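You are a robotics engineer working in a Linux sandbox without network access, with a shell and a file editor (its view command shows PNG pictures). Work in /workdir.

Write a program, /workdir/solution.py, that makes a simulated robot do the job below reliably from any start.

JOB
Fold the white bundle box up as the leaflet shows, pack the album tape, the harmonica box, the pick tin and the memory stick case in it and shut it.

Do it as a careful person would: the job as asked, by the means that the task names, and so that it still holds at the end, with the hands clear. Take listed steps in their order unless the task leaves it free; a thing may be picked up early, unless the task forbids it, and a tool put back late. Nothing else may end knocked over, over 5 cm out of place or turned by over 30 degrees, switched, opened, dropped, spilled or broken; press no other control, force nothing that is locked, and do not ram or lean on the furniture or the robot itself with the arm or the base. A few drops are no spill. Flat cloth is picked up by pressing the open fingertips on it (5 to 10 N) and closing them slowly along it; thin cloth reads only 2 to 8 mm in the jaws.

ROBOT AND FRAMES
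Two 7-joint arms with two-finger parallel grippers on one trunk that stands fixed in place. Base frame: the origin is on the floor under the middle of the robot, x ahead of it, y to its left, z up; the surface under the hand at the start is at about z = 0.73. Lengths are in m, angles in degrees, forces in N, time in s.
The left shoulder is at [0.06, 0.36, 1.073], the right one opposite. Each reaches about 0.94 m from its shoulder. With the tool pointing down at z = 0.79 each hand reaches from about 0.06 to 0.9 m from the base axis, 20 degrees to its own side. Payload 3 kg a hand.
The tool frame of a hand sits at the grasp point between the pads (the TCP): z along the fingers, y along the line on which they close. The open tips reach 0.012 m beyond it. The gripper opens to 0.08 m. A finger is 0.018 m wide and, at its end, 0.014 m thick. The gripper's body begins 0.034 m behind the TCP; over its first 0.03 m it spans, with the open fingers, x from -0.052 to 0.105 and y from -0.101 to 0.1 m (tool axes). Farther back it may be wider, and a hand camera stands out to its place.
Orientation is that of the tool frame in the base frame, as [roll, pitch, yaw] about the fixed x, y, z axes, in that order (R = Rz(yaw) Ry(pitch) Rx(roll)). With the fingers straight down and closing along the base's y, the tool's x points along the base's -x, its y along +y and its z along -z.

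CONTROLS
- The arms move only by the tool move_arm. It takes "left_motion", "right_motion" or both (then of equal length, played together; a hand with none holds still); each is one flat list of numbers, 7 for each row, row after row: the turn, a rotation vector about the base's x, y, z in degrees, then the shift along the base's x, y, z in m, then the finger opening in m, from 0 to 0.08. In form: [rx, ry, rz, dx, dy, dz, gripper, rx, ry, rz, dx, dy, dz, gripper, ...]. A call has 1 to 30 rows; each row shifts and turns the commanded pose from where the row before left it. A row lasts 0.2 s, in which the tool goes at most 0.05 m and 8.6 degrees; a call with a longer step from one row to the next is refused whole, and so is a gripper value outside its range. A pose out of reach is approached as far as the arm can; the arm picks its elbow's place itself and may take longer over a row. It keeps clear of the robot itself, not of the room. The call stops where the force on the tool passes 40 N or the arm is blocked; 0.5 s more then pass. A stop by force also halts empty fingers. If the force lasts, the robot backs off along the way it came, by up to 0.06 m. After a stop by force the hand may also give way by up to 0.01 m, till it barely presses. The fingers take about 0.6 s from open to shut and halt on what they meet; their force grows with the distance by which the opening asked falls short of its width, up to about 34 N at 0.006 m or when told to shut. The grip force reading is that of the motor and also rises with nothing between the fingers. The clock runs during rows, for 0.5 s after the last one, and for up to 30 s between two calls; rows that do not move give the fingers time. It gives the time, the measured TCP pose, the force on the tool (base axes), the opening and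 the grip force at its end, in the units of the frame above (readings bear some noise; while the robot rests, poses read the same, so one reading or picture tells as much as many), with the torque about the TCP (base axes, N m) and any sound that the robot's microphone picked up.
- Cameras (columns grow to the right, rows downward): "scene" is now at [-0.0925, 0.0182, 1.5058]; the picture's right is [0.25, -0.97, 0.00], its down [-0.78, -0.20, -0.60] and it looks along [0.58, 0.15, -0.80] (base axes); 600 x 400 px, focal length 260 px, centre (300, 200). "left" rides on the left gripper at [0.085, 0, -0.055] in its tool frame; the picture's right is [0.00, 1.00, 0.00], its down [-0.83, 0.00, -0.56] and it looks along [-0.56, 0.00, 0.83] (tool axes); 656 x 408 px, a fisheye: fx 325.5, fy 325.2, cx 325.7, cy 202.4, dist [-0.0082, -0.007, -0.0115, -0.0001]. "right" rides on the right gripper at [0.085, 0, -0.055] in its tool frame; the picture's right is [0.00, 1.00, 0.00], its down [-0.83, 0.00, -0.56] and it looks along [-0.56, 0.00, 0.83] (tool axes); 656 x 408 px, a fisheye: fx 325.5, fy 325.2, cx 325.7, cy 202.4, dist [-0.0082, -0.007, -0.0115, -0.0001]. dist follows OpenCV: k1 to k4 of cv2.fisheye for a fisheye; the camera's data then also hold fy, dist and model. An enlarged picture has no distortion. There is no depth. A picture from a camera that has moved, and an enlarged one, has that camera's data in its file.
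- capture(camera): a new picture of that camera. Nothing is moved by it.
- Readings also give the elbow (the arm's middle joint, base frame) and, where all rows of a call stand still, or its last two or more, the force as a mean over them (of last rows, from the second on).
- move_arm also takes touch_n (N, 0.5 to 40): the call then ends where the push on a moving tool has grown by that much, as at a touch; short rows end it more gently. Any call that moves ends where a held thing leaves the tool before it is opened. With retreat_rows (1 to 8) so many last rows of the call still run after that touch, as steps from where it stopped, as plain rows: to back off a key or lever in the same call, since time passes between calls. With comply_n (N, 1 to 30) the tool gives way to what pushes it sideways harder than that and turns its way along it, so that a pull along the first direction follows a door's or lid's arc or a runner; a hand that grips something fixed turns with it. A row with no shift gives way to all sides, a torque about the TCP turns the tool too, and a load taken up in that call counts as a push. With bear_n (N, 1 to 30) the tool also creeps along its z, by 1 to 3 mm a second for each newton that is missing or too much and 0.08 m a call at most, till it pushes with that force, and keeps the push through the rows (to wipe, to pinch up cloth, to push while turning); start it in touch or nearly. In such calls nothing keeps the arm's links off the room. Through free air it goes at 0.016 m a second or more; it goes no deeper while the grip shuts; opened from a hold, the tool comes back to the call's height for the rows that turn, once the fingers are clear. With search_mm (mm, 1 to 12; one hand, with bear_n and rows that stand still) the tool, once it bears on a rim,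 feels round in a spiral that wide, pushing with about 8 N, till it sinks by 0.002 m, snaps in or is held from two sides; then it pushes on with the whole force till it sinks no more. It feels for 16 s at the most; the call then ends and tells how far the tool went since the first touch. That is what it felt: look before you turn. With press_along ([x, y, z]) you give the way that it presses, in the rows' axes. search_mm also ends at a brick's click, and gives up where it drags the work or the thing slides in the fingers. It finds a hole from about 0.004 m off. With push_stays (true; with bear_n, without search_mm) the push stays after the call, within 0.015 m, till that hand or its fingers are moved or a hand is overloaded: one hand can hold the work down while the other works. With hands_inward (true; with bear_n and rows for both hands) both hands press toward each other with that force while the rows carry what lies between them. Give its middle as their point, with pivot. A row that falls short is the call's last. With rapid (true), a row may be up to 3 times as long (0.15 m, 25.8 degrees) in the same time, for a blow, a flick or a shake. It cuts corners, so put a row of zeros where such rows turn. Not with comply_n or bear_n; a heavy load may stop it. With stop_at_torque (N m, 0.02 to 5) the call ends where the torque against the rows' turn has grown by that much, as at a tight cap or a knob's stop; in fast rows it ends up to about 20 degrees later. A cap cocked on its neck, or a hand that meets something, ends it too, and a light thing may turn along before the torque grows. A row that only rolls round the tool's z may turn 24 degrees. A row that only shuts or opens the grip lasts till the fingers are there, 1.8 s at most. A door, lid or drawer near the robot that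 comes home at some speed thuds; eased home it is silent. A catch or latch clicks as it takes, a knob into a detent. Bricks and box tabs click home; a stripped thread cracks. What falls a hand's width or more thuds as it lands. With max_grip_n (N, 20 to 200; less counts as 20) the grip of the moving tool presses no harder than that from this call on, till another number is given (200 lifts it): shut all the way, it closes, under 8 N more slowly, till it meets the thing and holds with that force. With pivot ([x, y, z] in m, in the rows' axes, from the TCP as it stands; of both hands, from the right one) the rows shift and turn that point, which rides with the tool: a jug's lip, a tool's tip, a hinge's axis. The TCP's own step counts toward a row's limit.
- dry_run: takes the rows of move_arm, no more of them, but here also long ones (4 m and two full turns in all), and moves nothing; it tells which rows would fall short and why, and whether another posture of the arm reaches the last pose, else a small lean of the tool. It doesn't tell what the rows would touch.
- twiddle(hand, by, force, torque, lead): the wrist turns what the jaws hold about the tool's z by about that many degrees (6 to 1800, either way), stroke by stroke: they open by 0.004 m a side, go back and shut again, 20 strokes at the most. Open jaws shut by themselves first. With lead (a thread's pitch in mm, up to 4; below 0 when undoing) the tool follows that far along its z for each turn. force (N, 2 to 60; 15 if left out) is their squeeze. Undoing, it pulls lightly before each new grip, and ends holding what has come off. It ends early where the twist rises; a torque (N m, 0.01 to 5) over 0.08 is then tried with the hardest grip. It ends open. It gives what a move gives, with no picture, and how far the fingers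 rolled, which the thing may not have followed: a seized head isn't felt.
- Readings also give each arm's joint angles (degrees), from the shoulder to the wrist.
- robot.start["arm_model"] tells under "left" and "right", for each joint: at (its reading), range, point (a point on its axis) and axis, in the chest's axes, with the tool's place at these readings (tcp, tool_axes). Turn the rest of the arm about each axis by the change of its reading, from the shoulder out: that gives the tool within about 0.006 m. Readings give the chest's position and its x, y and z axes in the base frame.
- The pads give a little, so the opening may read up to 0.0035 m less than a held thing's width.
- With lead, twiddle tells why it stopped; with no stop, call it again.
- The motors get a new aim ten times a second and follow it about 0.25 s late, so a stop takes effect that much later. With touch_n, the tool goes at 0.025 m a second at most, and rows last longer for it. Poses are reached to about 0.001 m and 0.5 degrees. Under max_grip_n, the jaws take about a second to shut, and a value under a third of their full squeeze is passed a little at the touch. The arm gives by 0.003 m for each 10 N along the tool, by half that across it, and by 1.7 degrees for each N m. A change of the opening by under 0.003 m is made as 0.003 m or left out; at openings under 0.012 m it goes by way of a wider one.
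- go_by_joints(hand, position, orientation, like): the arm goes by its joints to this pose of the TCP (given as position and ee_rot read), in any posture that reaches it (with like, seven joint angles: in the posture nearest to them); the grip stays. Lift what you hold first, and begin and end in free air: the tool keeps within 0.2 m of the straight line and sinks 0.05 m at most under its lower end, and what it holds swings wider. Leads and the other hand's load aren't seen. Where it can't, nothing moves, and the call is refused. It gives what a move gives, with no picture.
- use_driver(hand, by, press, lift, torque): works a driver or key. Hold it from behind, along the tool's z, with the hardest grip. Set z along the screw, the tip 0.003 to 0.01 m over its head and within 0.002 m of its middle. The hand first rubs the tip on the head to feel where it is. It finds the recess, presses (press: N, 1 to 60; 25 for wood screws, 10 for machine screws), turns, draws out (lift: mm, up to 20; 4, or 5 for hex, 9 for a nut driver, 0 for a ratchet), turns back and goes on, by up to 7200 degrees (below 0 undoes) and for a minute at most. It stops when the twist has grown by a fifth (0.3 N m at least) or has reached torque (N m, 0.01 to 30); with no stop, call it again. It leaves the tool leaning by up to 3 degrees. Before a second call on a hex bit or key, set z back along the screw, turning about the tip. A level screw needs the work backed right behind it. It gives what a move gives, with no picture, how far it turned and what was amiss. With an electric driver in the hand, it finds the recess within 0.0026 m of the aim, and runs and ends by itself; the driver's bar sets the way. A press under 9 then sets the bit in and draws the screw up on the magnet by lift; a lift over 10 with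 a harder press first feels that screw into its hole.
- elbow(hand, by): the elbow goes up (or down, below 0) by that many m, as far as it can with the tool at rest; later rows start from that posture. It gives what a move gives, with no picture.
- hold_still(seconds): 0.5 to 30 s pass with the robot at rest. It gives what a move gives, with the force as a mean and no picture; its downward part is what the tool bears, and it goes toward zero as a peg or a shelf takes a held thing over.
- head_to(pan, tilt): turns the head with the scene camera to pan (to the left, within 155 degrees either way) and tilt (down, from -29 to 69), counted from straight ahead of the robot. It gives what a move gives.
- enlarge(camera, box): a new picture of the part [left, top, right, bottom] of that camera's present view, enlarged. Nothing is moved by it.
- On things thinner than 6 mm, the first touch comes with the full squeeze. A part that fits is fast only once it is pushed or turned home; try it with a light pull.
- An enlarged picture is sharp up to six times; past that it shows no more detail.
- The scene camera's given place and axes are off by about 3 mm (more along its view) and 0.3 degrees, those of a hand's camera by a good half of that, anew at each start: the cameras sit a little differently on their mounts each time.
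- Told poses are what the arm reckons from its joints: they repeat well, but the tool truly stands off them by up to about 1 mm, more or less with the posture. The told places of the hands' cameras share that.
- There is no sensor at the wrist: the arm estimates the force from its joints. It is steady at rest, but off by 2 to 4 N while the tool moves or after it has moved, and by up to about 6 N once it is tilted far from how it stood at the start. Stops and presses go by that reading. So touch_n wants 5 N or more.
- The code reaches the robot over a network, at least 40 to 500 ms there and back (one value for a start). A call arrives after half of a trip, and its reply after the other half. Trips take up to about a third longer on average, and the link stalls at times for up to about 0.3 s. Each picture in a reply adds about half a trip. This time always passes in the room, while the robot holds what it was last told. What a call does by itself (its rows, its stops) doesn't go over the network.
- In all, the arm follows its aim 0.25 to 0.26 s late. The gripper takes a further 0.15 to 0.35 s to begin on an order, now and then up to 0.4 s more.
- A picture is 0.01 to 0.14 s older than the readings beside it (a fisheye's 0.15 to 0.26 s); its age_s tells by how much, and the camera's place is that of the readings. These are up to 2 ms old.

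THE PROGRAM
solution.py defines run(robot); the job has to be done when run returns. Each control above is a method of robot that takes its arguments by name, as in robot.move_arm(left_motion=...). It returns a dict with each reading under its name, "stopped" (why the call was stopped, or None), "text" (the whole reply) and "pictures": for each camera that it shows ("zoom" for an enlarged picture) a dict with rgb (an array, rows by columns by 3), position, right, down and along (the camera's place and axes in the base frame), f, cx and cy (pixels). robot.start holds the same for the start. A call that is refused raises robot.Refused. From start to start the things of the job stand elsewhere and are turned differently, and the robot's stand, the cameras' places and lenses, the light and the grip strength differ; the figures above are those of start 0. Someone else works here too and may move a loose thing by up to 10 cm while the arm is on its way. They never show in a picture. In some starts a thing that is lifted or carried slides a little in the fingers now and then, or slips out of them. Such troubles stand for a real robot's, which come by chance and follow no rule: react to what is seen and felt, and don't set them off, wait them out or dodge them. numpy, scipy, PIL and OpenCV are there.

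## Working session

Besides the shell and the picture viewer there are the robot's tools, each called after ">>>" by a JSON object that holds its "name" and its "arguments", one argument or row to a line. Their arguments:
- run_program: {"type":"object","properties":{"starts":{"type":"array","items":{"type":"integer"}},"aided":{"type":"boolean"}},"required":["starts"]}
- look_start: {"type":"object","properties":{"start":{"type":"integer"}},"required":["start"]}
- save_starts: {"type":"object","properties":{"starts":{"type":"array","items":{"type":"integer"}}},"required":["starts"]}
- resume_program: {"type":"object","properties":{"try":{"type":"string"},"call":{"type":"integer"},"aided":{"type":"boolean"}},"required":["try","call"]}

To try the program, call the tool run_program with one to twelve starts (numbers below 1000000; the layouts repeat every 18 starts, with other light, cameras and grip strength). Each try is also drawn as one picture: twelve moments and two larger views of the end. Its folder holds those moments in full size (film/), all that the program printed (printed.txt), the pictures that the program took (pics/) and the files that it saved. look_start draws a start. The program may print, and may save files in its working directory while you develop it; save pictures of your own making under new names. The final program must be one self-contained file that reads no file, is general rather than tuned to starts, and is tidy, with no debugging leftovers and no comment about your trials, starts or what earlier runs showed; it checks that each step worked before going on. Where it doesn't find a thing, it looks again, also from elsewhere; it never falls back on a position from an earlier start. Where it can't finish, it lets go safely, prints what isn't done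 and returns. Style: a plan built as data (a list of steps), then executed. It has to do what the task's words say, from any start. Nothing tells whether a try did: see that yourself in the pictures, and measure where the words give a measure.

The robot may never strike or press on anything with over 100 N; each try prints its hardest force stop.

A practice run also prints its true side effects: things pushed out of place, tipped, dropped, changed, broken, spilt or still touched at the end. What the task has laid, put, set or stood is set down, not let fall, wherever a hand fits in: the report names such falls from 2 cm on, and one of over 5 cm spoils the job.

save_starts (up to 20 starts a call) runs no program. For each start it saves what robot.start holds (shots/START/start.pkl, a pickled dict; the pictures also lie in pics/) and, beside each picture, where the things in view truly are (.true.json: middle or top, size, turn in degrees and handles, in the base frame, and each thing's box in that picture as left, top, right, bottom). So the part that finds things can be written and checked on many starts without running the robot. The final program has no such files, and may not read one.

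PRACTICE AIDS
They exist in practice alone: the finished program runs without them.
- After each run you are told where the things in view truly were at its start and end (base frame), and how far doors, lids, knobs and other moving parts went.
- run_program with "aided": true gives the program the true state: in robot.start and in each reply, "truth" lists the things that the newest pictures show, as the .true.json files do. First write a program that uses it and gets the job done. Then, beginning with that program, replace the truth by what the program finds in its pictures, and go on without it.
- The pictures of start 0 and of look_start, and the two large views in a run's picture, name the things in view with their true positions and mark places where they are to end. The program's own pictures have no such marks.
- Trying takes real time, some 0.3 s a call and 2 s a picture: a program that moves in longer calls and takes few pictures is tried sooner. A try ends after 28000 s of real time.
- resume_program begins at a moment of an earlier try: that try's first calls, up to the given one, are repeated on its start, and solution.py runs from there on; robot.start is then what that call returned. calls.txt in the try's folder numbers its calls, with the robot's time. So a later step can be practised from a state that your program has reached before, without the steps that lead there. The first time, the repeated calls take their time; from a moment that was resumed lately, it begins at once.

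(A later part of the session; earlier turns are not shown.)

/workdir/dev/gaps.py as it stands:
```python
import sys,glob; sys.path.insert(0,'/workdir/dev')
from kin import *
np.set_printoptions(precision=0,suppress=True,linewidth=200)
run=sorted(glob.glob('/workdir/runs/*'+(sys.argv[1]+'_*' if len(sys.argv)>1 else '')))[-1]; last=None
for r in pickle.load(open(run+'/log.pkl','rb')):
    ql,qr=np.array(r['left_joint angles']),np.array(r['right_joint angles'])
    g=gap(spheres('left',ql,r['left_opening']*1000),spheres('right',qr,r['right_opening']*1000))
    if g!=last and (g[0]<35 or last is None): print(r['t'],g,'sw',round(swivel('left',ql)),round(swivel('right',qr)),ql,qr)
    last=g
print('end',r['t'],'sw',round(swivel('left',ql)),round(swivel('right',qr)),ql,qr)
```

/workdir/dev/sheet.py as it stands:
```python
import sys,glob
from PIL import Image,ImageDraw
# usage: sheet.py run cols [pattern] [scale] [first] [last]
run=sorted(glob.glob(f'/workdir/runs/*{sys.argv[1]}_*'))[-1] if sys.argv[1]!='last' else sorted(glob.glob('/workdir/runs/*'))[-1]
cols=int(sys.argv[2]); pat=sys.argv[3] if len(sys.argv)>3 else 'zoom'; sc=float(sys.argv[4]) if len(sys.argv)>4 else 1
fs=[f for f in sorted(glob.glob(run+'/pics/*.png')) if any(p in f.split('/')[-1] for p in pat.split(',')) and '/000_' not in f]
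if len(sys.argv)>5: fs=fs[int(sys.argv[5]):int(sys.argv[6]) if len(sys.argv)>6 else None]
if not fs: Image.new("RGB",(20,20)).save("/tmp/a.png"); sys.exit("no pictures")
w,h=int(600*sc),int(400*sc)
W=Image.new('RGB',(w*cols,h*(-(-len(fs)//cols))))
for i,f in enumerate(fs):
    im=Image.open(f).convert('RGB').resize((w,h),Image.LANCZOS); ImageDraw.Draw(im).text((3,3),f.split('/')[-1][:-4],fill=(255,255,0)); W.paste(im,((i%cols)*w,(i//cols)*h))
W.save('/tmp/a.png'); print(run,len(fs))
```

>>> {"name": "resume_program", "arguments": {
  "try": "045_start13",
  "call": 129,
  "aided": true
}}

```text
start 13: the program ran to its end; ended at 227 s after 24 calls; force stops 1, the hardest at 46 N; side effects: bundle inner is still touched; bundle back is still touched; picture: runs/046_start13/film.png
truly, at the start (base frame, m): white bundle box middle [0.508, 0.153, 0.731], turned 32.0 degrees; album tape middle [0.606, -0.227, 0.773], turned -92.0 degrees; white bundle box inside top [0.507, 0.154, 0.733], turned 32.0 degrees; harmonica box middle [0.516, -0.224, 0.751], turned -92.0 degrees; pick tin middle [0.432, -0.172, 0.748], turned -92.0 degrees; memory stick case middle [0.43, -0.267, 0.747], turned -92.0 degrees; white bundle box right side middle [0.621, 0.222, 0.731], turned to 0.0 degrees (shut 90.0, open 0.0); white bundle box right back ear middle [0.562, 0.317, 0.731], turned to 0.0 degrees (shut 90.0, open 0.0); box leaflet middle [0.804, 0.138, 0.863], turned -90.0 degrees; white bundle box right front ear middle [0.68, 0.127, 0.731], turned to -0.0 degrees (shut 90.0, open 0.0); white bundle box back wall middle [0.449, 0.249, 0.731], turned to -0.0 degrees (shut 90.0, open 0.0); white bundle box front wall middle [0.567, 0.057, 0.731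], turned to -0.0 degrees (shut 90.0, open 0.0); white bundle box wall top middle [0.582, 0.033, 0.731], turned to -0.0 degrees (shut 90.0, open 0.0); white bundle box right lid wing middle [0.495, 0.406, 0.731], turned to 0.0 degrees (shut 90.0, open 0.0); bundle goods board middle [0.511, -0.224, 0.742], turned -92.0 degrees; white bundle box inner wall middle [0.597, 0.009, 0.731], turned to -0.0 degrees (shut 90.0, open 0.0)
truly, at the end (base frame, m): white bundle box middle [0.488, 0.146, 0.731], turned 0.0 degrees; album tape middle [0.606, -0.227, 0.773], turned -92.0 degrees; white bundle box inside top [0.488, 0.148, 0.733], turned 0.0 degrees; harmonica box middle [0.516, -0.224, 0.751], turned -92.0 degrees; pick tin middle [0.432, -0.172, 0.748], turned -92.0 degrees; memory stick case middle [0.43, -0.267, 0.747], turned -92.0 degrees; white bundle box wall top middle [0.489, 0.066, 0.785], turned to 19.7 degrees (shut 90.0, open 0.0); white bundle box back wall middle [0.487, 0.259, 0.731], turned to 0.0 degrees (shut 90.0, open 0.0); white bundle box inner wall middle [0.489, 0.092, 0.793], turned to 53.9 degrees (shut 90.0, open 0.0); white bundle box front wall middle [0.489, 0.062, 0.757], turned to 95.7 degrees (shut 90.0, open 0.0); white bundle box right back ear middle [0.574, 0.235, 0.764], turned to 80.5 degrees (shut 90.0, open 0.0); white bundle box left back ear middle [0.401, 0.235, 0.764], turned to 76.3 degrees (shut 90.0, open 0.0); white bundle box left front ear middle [0.401, 0.074, 0.763], turned to 114.2 degrees (shut 90.0, open 0.0); white bundle box right front ear middle [0.577, 0.076, 0.763], turned to 114.5 degrees (shut 90.0, open 0.0); white bundle box lid middle [0.487, 0.366, 0.731], turned to 0.0 degrees (shut 90.0, open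 0.0); white bundle box left side middle [0.375, 0.145, 0.756], turned to 73.9 degrees (shut 90.0, open 0.0)
truly, parts that move: white bundle box right side turns from 90 (shut) to 0 (open) degrees: 0 at the start, 0 to 70 on the way, 70 at the end; white bundle box right back ear turns from 90 (shut) to 0 (open) degrees: 0 at the start, 0 to 80.7 on the way, 80.5 at the end; white bundle box right front ear turns from 90 (shut) to 0 (open) degrees: -0 at the start, -0 to 115.1 on the way, 114.5 at the end; white bundle box back wall turns from 90 (shut) to 0 (open) degrees: -0 at the start, -0 to 1.9 on the way, 0 at the end; white bundle box front wall turns from 90 (shut) to 0 (open) degrees: -0 at the start, -0.2 to 97 on the way, 95.7 at the end; white bundle box wall top turns from 90 (shut) to 0 (open) degrees: -0 at the start, -0.1 to 20.1 on the way, 19.7 at the end; white bundle box right lid wing turns from 90 (shut) to 0 (open) degrees: 0 at the start, 0 to 0 on the way, 0 at the end; white bundle box inner wall turns from 90 (shut) to 0 (open) degrees: -0 at the start, -0 to 53.9 on the way, 53.9 at the end
hold t 205.6 l p[  0.2 123.2  16.4] f[-2.9  0.9 20.2] g80.0 r p[   0.4 -216.5   84.9] f[ 0.  -0.8 -1.3] g0.0  
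(22, 30, 45) t 211.1 l p[  0.5 123.4  16.4] f[-2.3  1.3 20.1] g80.0 r p[   0.6 -174.2   69.8] f[ 1.  -3.9  0.7] g0.0  
     box [0.5 0.  5. ] 0.0 2 lfe=81 rfe=80 lbe=76 rbe=81 fw=12 wt=14 iw=43 bw=2
(60, 75) t 213.8 l p[  0.5 123.4  16.4] f[-2.2  1.6 19.8] g80.0 r p[   0.4 -150.    89.2] f[-0.5 -3.   2. ] g44.9  
     box [0.5 0.  4. ] 0.0 1 lfe=81 rfe=80 lbe=76 rbe=81 fw=45 wt=15 iw=52
(90,) t 215.9 l p[  0.6 123.4  16.4] f[-2.2  1.4 19.9] g80.0 r p[   0.5 -126.1   93. ] f[ 1.3 -3.9  2.6] g44.9  
     box [0.5 0.  2. ] 0.0 0 lfe=81 rfe=80 lbe=76 rbe=81 fw=67 wt=12 iw=44
[  -0.  -105.5   91.9] t 217.9 l p[  0.6 123.4  16.4] f[-1.9  1.4 19.8] g80.0 r p[   0.5 -104.7   91.2] f[-2.3 -4.   0. ] g45.1  
     box [0.5 0.  2. ] 0.0 0 lfe=86 rfe=86 lbe=76 rbe=81 fw=82 wt=11 iw=41

[ -0.  -87.5  84.9] t 220.4 l p[  0.6 123.5  16.4] f[-1.9  1.5 19.8] g80.0 r p[  0.9 -87.5  84. ] f[-0.3 -2.8  1.4] g45.1  
     box [0.5 0.  1. ] 0.0 0 ls=71 lfe=102 rfe=102 lbe=76 rbe=81 fw=94 wt=11 iw=42

[ -0.  -78.9  72.4] t 222.6 l p[  0.6 123.5  16.4] f[-1.6  1.3 19.6] g80.0 r p[  0.8 -79.5  73.3] f[-1.  -4.3  8.1] g45.1  
     box [0.5 0.  1. ] 0.0 0 ls=72 lfe=111 rfe=111 lbe=76 rbe=81 fw=96 wt=15 iw=52

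[ -0.  -72.   59.3] t 224.8 l p[  1.4 124.9  16.4] f[-1.4  5.8 18.2] g80.0 r p[  2.4 -75.1  69.5] f[ -5.9 -17.5  26.9] g44.2  
     box [1.5 1.  1. ] 0.0 0 ls=74 lfe=115 rfe=115 lbe=76 rbe=81 fw=97 wt=20 iw=51

STOP stopped in row 3 (right hand): the force on the tool passed its limit at 46 N (the reading
stop t 226.7 l p[  2.4 125.7  16.8] f[2.1 3.3 3. ] g79.8 r p[  3.8 -71.7  69.5] f[ 1.  -1.1  6.4] g41.4 stopped in row 3 (ri 
  ANG stop [0.488, 0.146, 0.731] 0.0 0 {'wt': 19.7, 'iw': 53.9, 'fw': 95.7, 'rbe': 80.5, 'lbe': 76.3, 'lfe': 114.2, 'rfe': 114.5, 'ls': 73.9}
```

```bash
cd /workdir; python3 dev/gaps.py; python3 dev/sheet.py last 4 right,zoom 0.65
```

```text
199.7 (91, 'box', 'body') sw 13 -11 [-10.  31.  24. 144. -12.   5. -67.] [ 14.  33.  20. 129. -24.  20.  53.]
end 226.7 sw 13 -18 [-22.  30.  26. 146. -11.   6. -77.] [ 13.  38.  29. 121. -16.  16.  50.]
/workdir/runs/046_start13 8
```

View /tmp/a.png

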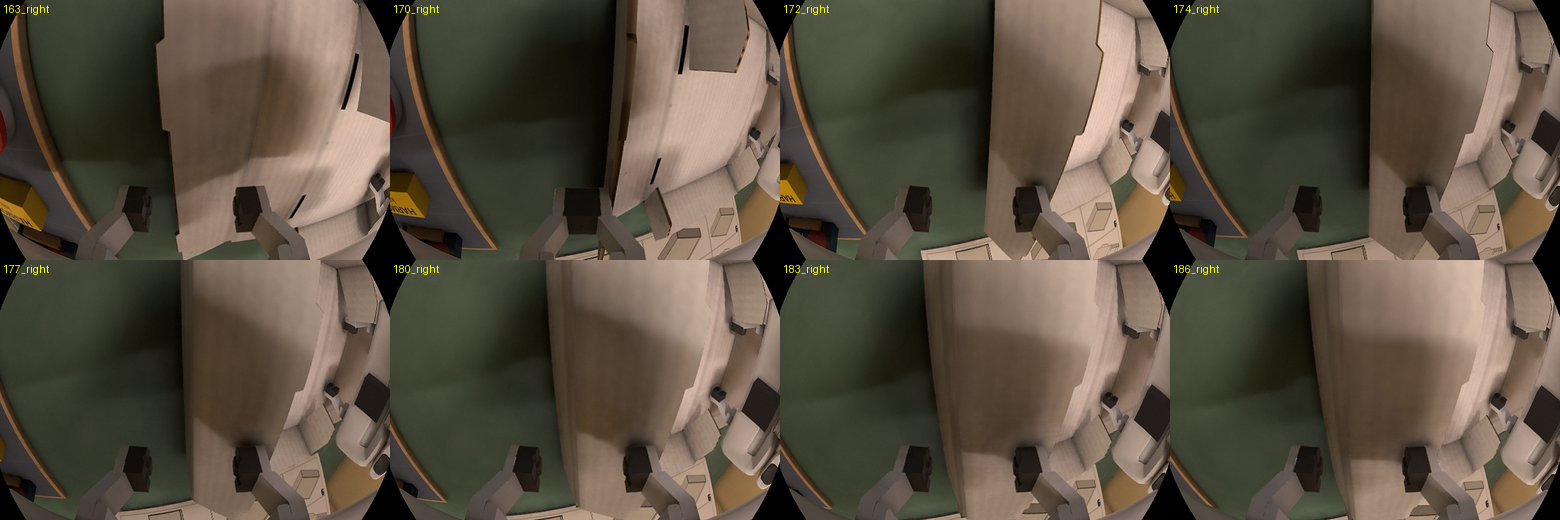

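```bash
cd /workdir; ls; ls dev runs; wc dev/*.py; cat dev/mk.sh
```

```text
dev
pics
runs
shots
solution.py
start0
dev:
chk.py
gaps.py
geo0.py
kin.py
lib.py
mk.sh
rect18.py
sheet.py
xbase.py

runs:
002_start0
003_start0
004_start0
005_start0
006_start0
007_start0
008_start0
009_start0
010_start0
011_start0
012_start0
013_start0
014_start0
015_start0
016_start0
017_start0
018_start0
019_start0
020_start0
021_start3
022_start11
023_start11
024_start11
025_start13
026_start14
027_start6
027_start9
028_start13
029_start13
030_start13
031_start12
032_start13
033_start13
034_start13
035_start13
036_start13
037_start13
038_start13
039_start13
040_start13
041_start13
042_start13
043_start13
044_start13
045_start13
046_start13
   22    83  1154 dev/chk.py
   10    33   672 dev/gaps.py
   16    79   937 dev/geo0.py
   55   160  3074 dev/kin.py
   13    37   707 dev/lib.py
   15    39   922 dev/rect18.py
   13    73   973 dev/sheet.py
  235  1081 16256 dev/xbase.py
  379  1585 24695 total
#!/bin/bash
cd /workdir; cat dev/xbase.py - > solution.py
cat >> solution.py <<'F'
run0=run
def run(robot):
    try: run0(robot)
    finally: pickle.dump(LOG,open('log.pkl','wb'))
F
```

```bash
cd /workdir; cat dev/xbase.py
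```

```text
import numpy as np, pickle, time
from scipy.spatial.transform import Rotation as Rot, Slerp
np.set_printoptions(precision=1,suppress=True,linewidth=200)
DOWN=Rot.from_euler('xyz',[180,0,180],degrees=True)
def rot(ax,a): return Rot.from_euler(ax,a,degrees=True)
LOG=[]
class Bot:
    """poses in the box frame, mm, z=0 at the table"""
    def __init__(s,robot):
        s.robot=robot; s.r=robot.start; s.T={}; s.note(s.r)
        s.g={h:s.r[h+'_opening']*1000 for h in ('left','right')}
        s.O=np.array([0,0,730.]); s.B=rot('z',0)
        s.cmd={h:s.world(h) for h in s.g}
    def note(s,r):
        if 'left_position' in r: s.r=r; LOG.append({k:r[k] for k in r if k.startswith(('left_','right_')) or k=='t'})
        for t in r.get('truth') or []: s.T[t['name'].replace('white bundle box ','')]=t
        s.last=[t['name'].replace('white bundle box ','') for t in r.get('truth') or []]
        return r
    def frame(s):
        b=s.T['white bundle box']; s.O=np.array([b['centre'][0]*1000,b['centre'][1]*1000,730.]); s.B=rot('z',b['yaw'])
    def world(s,h): return np.array(s.r[h+'_position'])*1000,Rot.from_euler('xyz',s.r[h+'_ee_rot'],degrees=True)
    def pose(s,h):
        p,R=s.world(h); return s.B.inv().apply(p-s.O),s.B.inv()*R
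    def aim(s,h):
        p,R=s.cmd[h]; return s.B.inv().apply(p-s.O),s.B.inv()*R
    def sync(s,*hs):
        for h in hs: s.cmd[h]=s.world(h)
    def force(s,h): return s.B.inv().apply(s.r[h+'_force'])
    def show(s,tag,hs=('left','right')):
        print(tag,'t',s.r['t'],*[f"{h[0]} p{s.pose(h)[0]} f{s.force(h)} g{s.r[h+'_opening']*1000:.1f}" for h in hs],(s.r['stopped'] or '')[:20],s.r.get('sound',''))
    def ang(s,tag='',look=True):
        if look: s.note(s.robot.capture(camera='scene'))
        b=s.T['white bundle box']
        print('  ANG',tag,b['centre'],b['yaw'],b['tilt'],{''.join(w[0] for w in n.split())+('d' if n=='lid' else ''):s.T[n]['now'] for n in s.last if 'now' in s.T[n] and abs(s.T[n]['now'])>0.4})
    def zoom(s,p=(0,0,20),half=200):
        c=s.robot.start['pictures'].get('scene') or s.robot.capture(camera='scene')['pictures']['scene']
        q=(s.O+s.B.apply(p))/1000-c['position']; z=q@c['along']
        x,y=c['cx']+c['f']*(q@c['right'])/z,c['cy']+c['f']*(q@c['down'])/z; w=c['f']*half/1000/z
        return s.note(s.robot.enlarge(camera='scene',box=[int(x-w),int(y-w*2/3),int(x+w),int(y+w*2/3)]))
    def extra(s):
        return ' | '.join(l for l in s.r['text'].split('\n') if not l.startswith(('t:','left_','right_','chest','head pan','left joints allow','right joints allow')))[:400]
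    def cap(s,h):
        return s.note(s.robot.capture(camera=h))
    def go(s,left=None,right=None,v=30,w=8,hold=0,soft=False,**kw):
        """each hand: list of (p,R,g) waypoints, same count for both"""
        P={h:([x] if isinstance(x,tuple) else list(x)) for h,x in (('left',left),('right',right)) if x is not None}
        cur={h:s.aim(h) for h in P}; rows={h:[] for h in P}
        for k in range(max(len(x) for x in P.values())):
            seg={};n=1
            for h in P:
                p,R,g=P[h][min(k,len(P[h])-1)]
                p=cur[h][0] if p is None else np.array(p,float); R=cur[h][1] if R is None else R; g=s.g[h] if g is None else g
                d=s.B.apply(p-cur[h][0]); rv=s.B.apply((R*cur[h][1].inv()).as_rotvec(degrees=True))
                n=max(n,int(np.ceil(np.linalg.norm(d)/v)),int(np.ceil(np.linalg.norm(rv)/w)))
                seg[h]=(rv,d,s.g[h],g); cur[h]=(p,R); n=max(n,int(np.ceil(abs(g-s.g[h])/22))); s.g[h]=g
            for h in P:
                rv,d,g0,g=seg[h]; m=max(1,min(n,int(abs(g-g0)/4))); rows[h]+=[list(rv/n)+list(d/n/1000)+[min(.08,max(0,(g0+(g-g0)*np.ceil((i+1)*m/n)/m)/1000))] for i in range(n)]
        for h in P: rows[h]+=[[0]*6+[s.g[h]/1000]]*hold
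        N=len(rows[h]); m=-(-N//30); 
        for c in np.array_split(np.arange(N),m):
            s.note(s.robot.move_arm(**{h+'_motion':[float(x) for i in c for x in rows[h][i]] for h in P},**kw))
            if s.r['stopped']:
                if 'touch_n' not in kw and not soft: print('STOP',s.r['stopped'][:90]); s.sync('left','right'); s.show('stop'); s.ang('stop'); raise SystemExit
                s.sync(*P); return s.r
        for h in P:
            s.cmd[h]=(s.O+s.B.apply(cur[h][0]),s.B*cur[h][1])
            e=np.linalg.norm(s.cmd[h][0]-s.world(h)[0])
            if e>18: print('SHORT',h,round(e,1),s.extra()); s.sync(h)
        return s.r
def down(cam,*leans):
    """fingers down, camera toward heading cam; each lean (heading, degrees) tips the wrist toward that heading"""
    R=rot('z',cam-180)*DOWN
    for d,a in leans: R=Rot.from_rotvec(a*np.array([-np.sin(np.radians(d)),np.cos(np.radians(d)),0]),degrees=True)*R
    return R
def tip(p,R,toward=None,g=0):
    """pose whose fingertip rim, on the side facing heading toward, is at p (height: lowest corner)"""
    half=np.array([9,13+g/2]); C=R.apply([[sx*half[0],sy*half[1],12.5] for sx in(-1,1) for sy in(-1,1)])
    o=R.apply([0,0,12.5])
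    if toward is not None:
        d=np.array([np.cos(np.radians(toward)),np.sin(np.radians(toward)),0]); o=o+d*((C-o)@d).max()
    o[2]=C[:,2].min()
    return (np.array(p,float)-o,R,g)
SH={'left side':'ls','right side':'rs','left front ear':'lfe','right front ear':'rfe','left back ear':'lbe','right back ear':'rbe','front wall':'fw','wall top':'wt','inner wall':'iw','back wall':'bw','lid':'lid','left lid wing':'lw','right lid wing':'rw','lid flap':'flap'}
def state(b,tag='',cams=('scene',)):
    seen=set()
    for c in cams: b.cap(c); seen|=set(b.last)
    x=b.T['white bundle box']; p=b.B.inv().apply(np.array(x['centre'])*1000-b.O)
    print('   ',tag,'box',p if 'white bundle box' in seen else '?',x['yaw'],x['tilt'],' '.join(f"{SH[n]}={b.T[n]['now']:.0f}" for n in SH if n in seen and abs(b.T[n]['now'])>1.5))
def home(b,x,y): b.O=np.array([x,y,730.]); b.B=rot('z',0)
def drag(b,dx,dy):
    R=b.B.inv()*down(180,(90,15)); d=b.B.inv().apply([dx,dy,0])*1.1
    b.go(left=[((0,30,150),R,0),tip((0,30,12),R)]); b.go(left=[tip((0,30,-.7),R)],v=2,hold=1)
    b.go(left=[tip(d+(0,30,-.7),R)],v=5); b.show('dragged',('left',))
    b.go(left=[tip(d+(0,30,150),R)]); state(b,'drag',('scene','left')); b.frame()
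def pad(p,R,toward,g=80):
    """pose whose trailing finger's pad rim is at p (height: lowest corner), pushing toward that heading"""
    d=np.array([np.cos(np.radians(toward)),np.sin(np.radians(toward)),0]); s=-np.sign(R.apply([0,1,0])@d)
    o=R.apply([0,s*g/2,12.5]); o[2]=min(R.apply([sx*9,s*(g/2+w),12.5])[2] for sx in(-1,1) for w in(0,13))
    return (np.array(p,float)-o,R,g)
V=50
def far(c,z,t=3.5): return pad((157.5-c,V,z),down(270,(0,t)),180)
def near(c,z,t=4.5): return pad((-157.5+c,V,z),down(270,(180,t)),0,50)
def foot(c,z): return tip((108-c,V-10,z),down(180,(0,3)),180,50)
def carry(b,x,y):
    b.go(left=[far(0,150)],right=[((-170,-200,220),down(270),50),near(-8,150)])
    b.go(left=[far(-8,150),far(-8,10)],right=[near(-8,150),near(-8,10)])
    b.go(left=[far(-8,-1)],right=[near(-8,-1)],v=2,hold=1); b.show('down')
    b.go(left=[far(2,-1)],right=[near(2,-1)],v=2,hold=1); b.show('clamp')
    b.O[:2]=(x,y); y0=b.T['white bundle box']['yaw']; O0=np.array(b.T['white bundle box']['centre'])*1000
    L=[];Rr=[];b.B=rot('z',0)
    for k in np.linspace(0,1,9)[1:]:
        Q=rot('z',y0*(1-k)); o=np.r_[(O0-b.O)[:2]*(1-k),0]
        for W,(p,R,g) in((L,far(2,-1)),(Rr,near(2,-1))): W.append((o+Q.apply(p),Q*R,g))
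    b.go(left=L,right=Rr,v=6,hold=1); b.show('carried'); state(b,'',('left',))
def sd(a): return np.sin(np.radians(a))
def cd(a): return np.cos(np.radians(a))
def xf(s,u,z,t=4,g=80,v=15):
    """x face of hand on side s (+1 far, -1 near) at distance u from the middle"""
    return tip((s*u,v,z),down(180,(90-90*s,t)),90+90*s,g)
def both(b,pts,**kw):
    return b.go(left=[xf(1,*p) for p in pts],right=[xf(-1,*p) for p in pts],**kw)
CAM={1:270,-1:270}
def pf(s,u,z,t=3.5,g=80,v=V): return pad((s*u,v,z),down(CAM[s],(90-90*s,t)),90+90*s,g)
def arc(th,A,L=51,k=2.35):
    """commanded pad place for a side at th with force A along it"""
    P=5.2/k
    return (106.5+(L-A/k)*cd(th)-P*sd(th),(L-A/3.)*sd(th)+1.5*(1-cd(th))+P*cd(th)*min(1,th/13))
HAND={1:'left',-1:'right'}; OPEN={1:80,-1:50}
def crack(b,s):
    me,ot=HAND[s],HAND[-s]
    def go(pts,uo,**kw): b.go(**{me:[pf(s,u,z,3,OPEN[s]) for u,z in pts],ot:[pf(-s,u,-4,3,OPEN[-s]) for u in uo]},**kw)
    go([(160,-2)],[160],v=3); go([(152.5,-2)],[152.5],v=2,hold=1); b.show('clamp')
    N=(b.force('left')[0]-b.force('right')[0])/2; e=(N-11)/1.17
    go([(152.5+e,14),(147+e,14)],[152.5,149.5],v=2,hold=1); b.show('buckle'); state(b,'',(me,))
    for u,z in((145,17),(143,20),(141,23)):
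        go([(u+e,z)],[149.5],v=2,hold=1); b.show(f'{u},{z}'); state(b,'',(me,))
    go([(155,17),(166,8)],[155,162],v=4); state(b,'rel',(me,))
def crack(b,s):
    me,ot=HAND[s],HAND[-s]
    def go(u,z,uo=None,zo=0,**kw):
        W={me:[pf(s,u,z,3,OPEN[s])]}
        if uo: W[ot]=[pf(-s,uo,zo,1.5)]
        b.go(**W,**kw); return s*b.force(me)[0]
    go(165,4,165,4,v=5); go(163,-1.5,163,1,v=3); go(155,-1.5,155,1,v=2.5)
    u=149.5; N=go(u,-1.5,152,-7,v=2,hold=1); b.show('clamp'); c0=0; n0=15
    for z,n in((9,19),(15,20),(21,20),(26,19)):
        c=51-np.sqrt(51**2-(z+1)**2); u+=c0-c-(n-N)/1.8; c0=c
        N=go(u,z,v=2,hold=1); b.show(f'{u:.1f},{z}'); state(b,'',(me,))
    go(155,17,v=4); go(165,8,165,4,v=4); state(b,'rel',(me,))
def sweep(th,N,d=9):
    if th<=95: return (106.5+51*cd(th)+1.5*sd(th)-N/2.1,1.5+51*sd(th)-1.5*cd(th)-d)
    return (106.5+42*cd(th)+(1.5-N/2.3)*sd(th),1.5+42*sd(th)-(1.5-N/2.8)*cd(th))
def press(b,h,u,v,R,P,g=80,up=90):
    b.go(**{h:[tip((u,v,up),R,None,g),tip((u,v,10),R,None,g)]}); b.go(**{h:[tip((u,v,3-P/3.),R,None,g)]},v=3,hold=1)
def earpose(s,e,ph,R,r=36,z=24,off=0):
    d=np.array([-s*sd(ph),e*cd(ph)]); n=np.array([-s*cd(ph),-e*sd(ph)])
    p=np.array([s*108,e*83.3])+r*d-(1.5+off)*n
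    return tip((*p,z),R,np.degrees(np.arctan2(n[1],n[0])))
def ear(b,h,s,e,top,hold=0):
    R=down(180,(90*e,8)); a=earpose(s,e,0,R,off=22)
    b.go(**{h:[(a[0]+(0,0,60),R,0),a]})
    b.go(**{h:[earpose(s,e,ph,R) for ph in np.r_[np.arange(0,top-8,15),top]]},v=10,hold=hold); b.show('ear',(h,)); state(b,'',(h,))
    a=earpose(s,e,top,R,off=0)
    b.go(**{h:[earpose(s,e,top-25,R,z=35),earpose(s,e,top-55,R,z=50),earpose(s,e,top-70,R,z=65),earpose(s,e,top-70,R,z=85)]},v=20); state(b,'rel',(h,))

CAM[1]=90
def jaws(s,e,ui,uo,v,z,lean=12):
    R=down(180-90*e,(90*e,lean)); p,R,g=tip((s*(ui+uo)/2,e*v,z),R,-90*e,uo-ui); return p,R,g
def ear(b,h,s,e,last=84,hold=5):
    J=lambda *a: jaws(s,e,*a)
    b.go(**{h:[J(144,144,113,85),J(144,144,113,42)]})
    b.go(**{h:[J(128,128,113,24),J(85,128,103,22),J(70,128,85,22),J(70,114,52,22),J(last,110,45,22)]},v=10,hold=hold); b.show('ear',(h,)); state(b,'',(h,))
    b.go(**{h:[J(66,126,55,22),J(64,126,95,22),J(64,126,105,85)]},v=20); state(b,'rel',(h,))
M={'left': {'at': [3.72, -2.23, 1.04, 133.48, 0.03, 48.74, 4.73], 'range': [[-164.0, 164.0], [-99.0, 99.0], [-164.0, 164.0], [6.0, 174.0], [-164.0, 164.0], [-33.0, 179.0], [-209.0, 119.0]], 'point': [[0.06, 0.36, 0.0], [0.06, 0.36, 0.0], [0.0477, 0.3608, 0.3158], [0.1299, 0.354, 0.319], [0.4718, 0.3256, 0.1278], [0.4718, 0.3256, 0.1278], [0.5595, 0.3184, 0.0208]], 'axis': [[0.0, 0.0, -1.0], [0.0648, 0.9979, 0.0], [0.0388, -0.0025, -0.9992], [0.0829, 0.9966, 0.0007], [-0.7493, 0.0619, 0.6593], [0.0826, 0.9966, 0.0003], [-0.0003, -0.0003, 1.0]], 'tcp': [0.5596, 0.3184, -0.0792], 'tool_axes': [[-1.0, 0.0001, -0.0003], [0.0001, 1.0, 0.0003], [0.0003, 0.0003, -1.0]]}, 'right': {'at': [16.31, -1.57, 7.95, 133.2, 0.38, 48.35, 24.12], 'range': [[-164.0, 164.0], [-99.0, 99.0], [-164.0, 164.0], [6.0, 174.0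], [-164.0, 164.0], [-33.0, 179.0], [-209.0, 119.0]], 'point': [[0.06, -0.36, 0.0], [0.06, -0.36, 0.0], [0.0517, -0.3624, 0.3159], [0.1269, -0.3285, 0.3181], [0.4388, -0.1888, 0.1246], [0.4388, -0.1888, 0.1246], [0.5191, -0.1528, 0.0176]], 'axis': [[0.0, 0.0, 1.0], [-0.2809, 0.9598, 0.0], [-0.0263, -0.0077, 0.9996], [-0.4109, 0.9117, -0.0038], [0.6823, 0.3048, -0.6645], [-0.4068, 0.9135, 0.0012], [-0.0003, 0.0012, -1.0]], 'tcp': [0.5191, -0.1527, -0.0824], 'tool_axes': [[-1.0, 0.002, 0.0003], [0.002, 1.0, 0.0012], [-0.0003, 0.0012, -1.0]]}}
CH=np.array([0,0,1073.1])
def rod(a,t):
    K=np.array([[0,-a[2],a[1]],[a[2],0,-a[0]],[-a[1],a[0],0]]); return np.eye(3)+np.sin(t)*K+(1-np.cos(t))*K@K
PT={h:np.array(M[h]['point'])*1000+CH for h in M}; AX={h:np.array(M[h]['axis'])/np.linalg.norm(M[h]['axis'],axis=1)[:,None] for h in M}
def fk(h,q):
    R=np.eye(3); t=np.zeros(3); P=[];A=[]
    for i in range(7):
        P.append(R@PT[h][i]+t); A.append(R@AX[h][i])
        Q=rod(AX[h][i],np.radians(q[i]-M[h]['at'][i])); t=t+R@(PT[h][i]-Q@PT[h][i]); R=R@Q
    return np.array(P),np.array(A),R@(np.array(M[h]['tcp'])*1000+CH)+t,R@np.array(M[h]['tool_axes']).T
def swivel(h,q):
    P,A,p,R=fk(h,q); w=P[5]-P[0]; w/=np.linalg.norm(w); e=P[3]-P[0]; e-=w*(e@w); up=np.array([0,0,1.])-w*w[2]; up/=np.linalg.norm(up)
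    return np.degrees(np.arctan2(e@np.cross(up,w),e@up))   # + = elbow to the left
def ik(h,p,R,q0,sw=None,it=60):
    """nearest solution (least-norm steps); with sw the swivel is held"""
    q=np.array(q0,float); lo,hi=np.array(M[h]['range']).T
    for _ in range(it):
        P,A,t,Q=fk(h,q); e=np.r_[p-t,200*Rot.from_matrix(R@Q.T).as_rotvec()]
        J=np.vstack([np.cross(A,t-P).T,200*A.T])
        if sw is not None:
            s=swivel(h,q); J=np.vstack([J,[200*(swivel(h,q+np.eye(7)[i]*.01)-s)/.01 for i in range(7)]]); e=np.r_[e,200*np.radians(sw-s)]
        n=np.linalg.norm(e)
        if n<.05: break
        q=np.clip(q+np.degrees(J.T@np.linalg.solve(J@J.T+30*np.eye(len(e)),e*min(1,60/n))),lo,hi)
    return q,n

def byj(b,h,pose,sw):
    p=b.O+b.B.apply(pose[0]); R=b.B*pose[1]; a=np.degrees(np.arctan2(p[1]-PT[h][0][1],p[0]-PT[h][0][0])); C=[]
    for j in(0,-120,80):
        q,n=ik(h,p,R.as_matrix(),[a,20,0,125,0,40,j],sw); C.append((n>1,-np.minimum(q-np.array(M[h]['range'])[:,0],np.array(M[h]['range'])[:,1]-q).min(),list(map(float,q))))
    q=min(C)[2]
    b.note(b.robot.go_by_joints(hand=h,position=list(map(float,p/1000)),orientation=list(map(float,R.as_euler('xyz',degrees=True))),like=q)); b.sync(h); print(h,np.array(q),b.r[h+'_joint angles'])
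def jaws(s,e,ui,uo,v,z,inward=0,lean=12):
    R=down(180-90*e,(90*e,lean),(90+90*s,inward)); p,R,g=tip((s*(ui+uo)/2,e*v,z),R,-90*e,uo-ui); return p,R,g
def ear(b,h,s,e,last=84,hold=5):
    J=lambda *a: jaws(s,e,*a)
    b.go(**{h:[J(146,146,113,85,15),J(146,146,113,40,15)]})
    b.go(**{h:[J(128,128,113,26,10),J(85,128,103,22),J(70,128,85,22),J(70,114,52,22),J(last,110,45,22)]},v=10,w=4,hold=hold); b.show('ear',(h,)); state(b,'',(h,))
    b.go(**{h:[J(66,126,55,22),J(64,126,95,22),J(64,126,105,85)]},v=20); state(b,'rel',(h,))
def press(b,h,u,v,R,P,g=80,up=90):
    b.go(**{h:[tip((u,v,up),R,None,g),tip((u,v,10),R,None,g)]}); z=3-P/3.; b.go(**{h:[tip((u,v,z),R,None,g)]},v=3,hold=1)
    e=P-b.force(h)[2]
    if abs(e)>3: b.go(**{h:[tip((u,v,z-e/2.6),R,None,g)]},v=3,hold=1)
def earp(s,e,ph,z=17,off=0,r=44,lean=12):
    k=np.clip((ph-70)/40,0,1); out=np.interp(ph,[60,120],[5,-5]); g=np.interp(ph,[60,120],[36,14])
    R=down(180-90*e,(90*e,lean),(90-90*s,out))
    u=108-r*sd(ph)+(1.5+off)*cd(ph)-13*k; v=83.3+r*cd(ph)+(1.5+off)*sd(ph)
    y=np.sign(R.apply([0,1,0])[0])*s; x=-1
    o=R.apply([x*9,y*g/2,12.5]); o[2]=R.apply([0,y*(g/2+6),12.5])[2]
    return (np.array([s*u,e*v,z])-o,R,g)
def ear(b,h,s,e,top=145,hold=5):
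    E=lambda *a,**k: earp(s,e,*a,**k)
    b.go(**{h:[E(0,85,17),E(0,17,17)]})
    b.go(**{h:[E(ph) for ph in (0,20,40)]},v=7); b.show('ear',(h,)); state(b,'',(h,))
    b.go(**{h:[E(ph) for ph in (60,80,100,120,top)]},v=8,hold=hold); b.show('ear',(h,)); state(b,'',(h,))
    b.go(**{h:[E(120),E(100),E(80),E(75,30,6),E(75,85,12)]},v=20); state(b,'rel',(h,))
def fp(v,z,t=3,g=45,u=0): return pad((u,-v,z),down(180,(270,t)),90,g)
def assume(b,h,pose): b.cmd[h]=(b.O+b.B.apply(pose[0]),b.B*pose[1]); b.g[h]=pose[2]
def lead(v,z,g,t,corner=13,u=0):
    """leading finger of the right hand; corner 13: its outer corner, 0: its pad corner"""
    R=down(180,(270,t)); return (np.array([u,v,z])-R.apply([0,g/2+corner,12.5]),R,g)
```

```bash
cd /workdir; tail -n +236 solution.py; ls pics start0 start0/pics; cat runs/046_start13/calls.txt | tail -40; cat runs/046_start13/printed.txt; cat dev/chk.py dev/sheet.py dev/gaps.py
```

```text
def run(robot):
    b=Bot(robot); home(b,484,141); b.g={'left':80,'right':45}
    HL=down(90,(90,12)); assume(b,'left',tip((-1,43,-8),HL,None,80)); home(b,485.5,143)
    b.go(left=[tip((0,43,6),HL,None,80),tip((0,43,85),HL,None,80)],right=[lead(-200,75,45,8,0),lead(-202,75,0,8)])
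    press(b,'left',0,120,HL,22); b.show('hold')
    b.go(right=[lead(-202,15,0,8),lead(-196,6,0,8)],v=10)
    for a in((22,30,45),(60,75),(90,)):
        b.go(right=[lead(-86.5-102*cd(x)-(x>80)*2,1.5+102*sd(x)-13,0 if x<50 else 45,min(15,x/4+2)) for x in a],v=8,hold=1); b.show(f'{a}'); state(b,'',('right',))
    for w in(lead(-68,89,45,15),lead(-50,82,45,15),lead(-41.4,69.5,45,15),lead(-47,53,45,15,0),lead(-48,33,42,12,0),lead(-61,19.5,28,6,0),lead(-75,18,13,0,0),lead(-80,18,6,0,0)):
        b.go(right=[w],v=6,hold=1); b.show(f'{w[0]}'); state(b,'',('right','left')); print(b.extra())
    b.zoom((0,-80,20),150)
run0=run
def run(robot):
    try: run0(robot)
    finally: pickle.dump(LOG,open('log.pkl','wb'))
pics:

start0:
pics

start0/pics:
000_left.json
000_left.png
000_right.json
000_right.png
000_scene.json
000_scene.png
114 180.7 s move_arm
115 183.2 s move_arm
116 183.4 s capture
117 185.9 s move_arm
118 186.1 s capture
119 188.2 s move_arm
120 188.4 s capture
121 190.2 s move_arm
122 190.4 s capture
123 192.3 s move_arm
124 192.5 s capture
125 194.4 s move_arm
126 194.6 s capture
127 196.9 s hold_still
128 199.5 s move_arm
129 199.7 s capture
130 201.8 s move_arm
131 203.7 s move_arm
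132 205.6 s move_arm
133 208.2 s move_arm
134 211.1 s move_arm
135 211.3 s capture
136 213.8 s move_arm
137 214.0 s capture
138 215.9 s move_arm
139 216.1 s capture
140 217.9 s move_arm
141 218.2 s capture
142 218.5 s capture
143 220.4 s move_arm
144 220.6 s capture
145 220.9 s capture
146 222.6 s move_arm
147 222.8 s capture
148 223.2 s capture
149 224.8 s move_arm
150 225.0 s capture
151 225.4 s capture
152 226.7 s move_arm
153 226.9 s capture
hold t 205.6 l p[  0.2 123.2  16.4] f[-2.9  0.9 20.2] g80.0 r p[   0.4 -216.5   84.9] f[ 0.  -0.8 -1.3] g0.0  
(22, 30, 45) t 211.1 l p[  0.5 123.4  16.4] f[-2.3  1.3 20.1] g80.0 r p[   0.6 -174.2   69.8] f[ 1.  -3.9  0.7] g0.0  
     box [0.5 0.  5. ] 0.0 2 lfe=81 rfe=80 lbe=76 rbe=81 fw=12 wt=14 iw=43 bw=2
(60, 75) t 213.8 l p[  0.5 123.4  16.4] f[-2.2  1.6 19.8] g80.0 r p[   0.4 -150.    89.2] f[-0.5 -3.   2. ] g44.9  
     box [0.5 0.  4. ] 0.0 1 lfe=81 rfe=80 lbe=76 rbe=81 fw=45 wt=15 iw=52
(90,) t 215.9 l p[  0.6 123.4  16.4] f[-2.2  1.4 19.9] g80.0 r p[   0.5 -126.1   93. ] f[ 1.3 -3.9  2.6] g44.9  
     box [0.5 0.  2. ] 0.0 0 lfe=81 rfe=80 lbe=76 rbe=81 fw=67 wt=12 iw=44
[  -0.  -105.5   91.9] t 217.9 l p[  0.6 123.4  16.4] f[-1.9  1.4 19.8] g80.0 r p[   0.5 -104.7   91.2] f[-2.3 -4.   0. ] g45.1  
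     box [0.5 0.  2. ] 0.0 0 lfe=86 rfe=86 lbe=76 rbe=81 fw=82 wt=11 iw=41

[ -0.  -87.5  84.9] t 220.4 l p[  0.6 123.5  16.4] f[-1.9  1.5 19.8] g80.0 r p[  0.9 -87.5  84. ] f[-0.3 -2.8  1.4] g45.1  
     box [0.5 0.  1. ] 0.0 0 ls=71 lfe=102 rfe=102 lbe=76 rbe=81 fw=94 wt=11 iw=42

[ -0.  -78.9  72.4] t 222.6 l p[  0.6 123.5  16.4] f[-1.6  1.3 19.6] g80.0 r p[  0.8 -79.5  73.3] f[-1.  -4.3  8.1] g45.1  
     box [0.5 0.  1. ] 0.0 0 ls=72 lfe=111 rfe=111 lbe=76 rbe=81 fw=96 wt=15 iw=52

[ -0.  -72.   59.3] t 224.8 l p[  1.4 124.9  16.4] f[-1.4  5.8 18.2] g80.0 r p[  2.4 -75.1  69.5] f[ -5.9 -17.5  26.9] g44.2  
     box [1.5 1.  1. ] 0.0 0 ls=74 lfe=115 rfe=115 lbe=76 rbe=81 fw=97 wt=20 iw=51

STOP stopped in row 3 (right hand): the force on the tool passed its limit at 46 N (the reading
stop t 226.7 l p[  2.4 125.7  16.8] f[2.1 3.3 3. ] g79.8 r p[  3.8 -71.7  69.5] f[ 1.  -1.1  6.4] g41.4 stopped in row 3 (ri 
  ANG stop [0.488, 0.146, 0.731] 0.0 0 {'wt': 19.7, 'iw': 53.9, 'fw': 95.7, 'rbe': 80.5, 'lbe': 76.3, 'lfe': 114.2, 'rfe': 114.5, 'ls': 73.9}
import sys; sys.path.insert(0,'/workdir/dev')
from kin import *
from xbase import *
PL=[(425,275),(450,190),(490,80),(535,310),(560,255),(530,150)]
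Q0={'left':[-70,40,80,140,-15,45,0],'right':[35,25,15,115,0,45,-40]}
def solve(h,pose,O,B,sw):
    p=O+B.apply(pose[0]); R=(B*pose[1]).as_matrix(); best=None
    for j in(0,-120,100):
        q,n=ik(h,p,R,Q0[h][:6]+[j],sw)
        if best is None or n<best[1]: best=(q,n)
        if n<.5: break
    return best
def check(name,L,Rr,swl=40,swr=0,yaw=0,pl=PL,verbose=False):
    out=[]
    for x,y in pl:
        O=np.array([x,y,730.]); B=rot('z',yaw)
        ql,nl=solve('left',L,O,B,swl); qr,nr=solve('right',Rr,O,B,swr)
        g=gap(spheres('left',ql,L[2]),spheres('right',qr,Rr[2]))
        m=[min(np.min(q-np.array(M[h]['range'])[:,0]),np.min(np.array(M[h]['range'])[:,1]-q)) for h,q in(('left',ql),('right',qr))]
        out.append(f"{g[0]}{':'+g[1]+'-'+g[2] if g[0]<30 else ''}"+(' L!' if nl>.5 else f' l{m[0]:.0f}' if m[0]<12 else '')+(' R!' if nr>.5 else f' r{m[1]:.0f}' if m[1]<12 or qr[3]<45 else ''))
        if verbose: print(np.round(ql),np.round(qr))
    print(name.ljust(22),' | '.join(out))
import sys,glob
from PIL import Image,ImageDraw
# usage: sheet.py run cols [pattern] [scale] [first] [last]
run=sorted(glob.glob(f'/workdir/runs/*{sys.argv[1]}_*'))[-1] if sys.argv[1]!='last' else sorted(glob.glob('/workdir/runs/*'))[-1]
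cols=int(sys.argv[2]); pat=sys.argv[3] if len(sys.argv)>3 else 'zoom'; sc=float(sys.argv[4]) if len(sys.argv)>4 else 1
fs=[f for f in sorted(glob.glob(run+'/pics/*.png')) if any(p in f.split('/')[-1] for p in pat.split(',')) and '/000_' not in f]
if len(sys.argv)>5: fs=fs[int(sys.argv[5]):int(sys.argv[6]) if len(sys.argv)>6 else None]
if not fs: Image.new("RGB",(20,20)).save("/tmp/a.png"); sys.exit("no pictures")
w,h=int(600*sc),int(400*sc)
W=Image.new('RGB',(w*cols,h*(-(-len(fs)//cols))))
for i,f in enumerate(fs):
    im=Image.open(f).convert('RGB').resize((w,h),Image.LANCZOS); ImageDraw.Draw(im).text((3,3),f.split('/')[-1][:-4],fill=(255,255,0)); W.paste(im,((i%cols)*w,(i//cols)*h))
W.save('/tmp/a.png'); print(run,len(fs))
import sys,glob; sys.path.insert(0,'/workdir/dev')
from kin import *
np.set_printoptions(precision=0,suppress=True,linewidth=200)
run=sorted(glob.glob('/workdir/runs/*'+(sys.argv[1]+'_*' if len(sys.argv)>1 else '')))[-1]; last=None
for r in pickle.load(open(run+'/log.pkl','rb')):
    ql,qr=np.array(r['left_joint angles']),np.array(r['right_joint angles'])
    g=gap(spheres('left',ql,r['left_opening']*1000),spheres('right',qr,r['right_opening']*1000))
    if g!=last and (g[0]<35 or last is None): print(r['t'],g,'sw',round(swivel('left',ql)),round(swivel('right',qr)),ql,qr)
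    last=g
print('end',r['t'],'sw',round(swivel('left',ql)),round(swivel('right',qr)),ql,qr)
```

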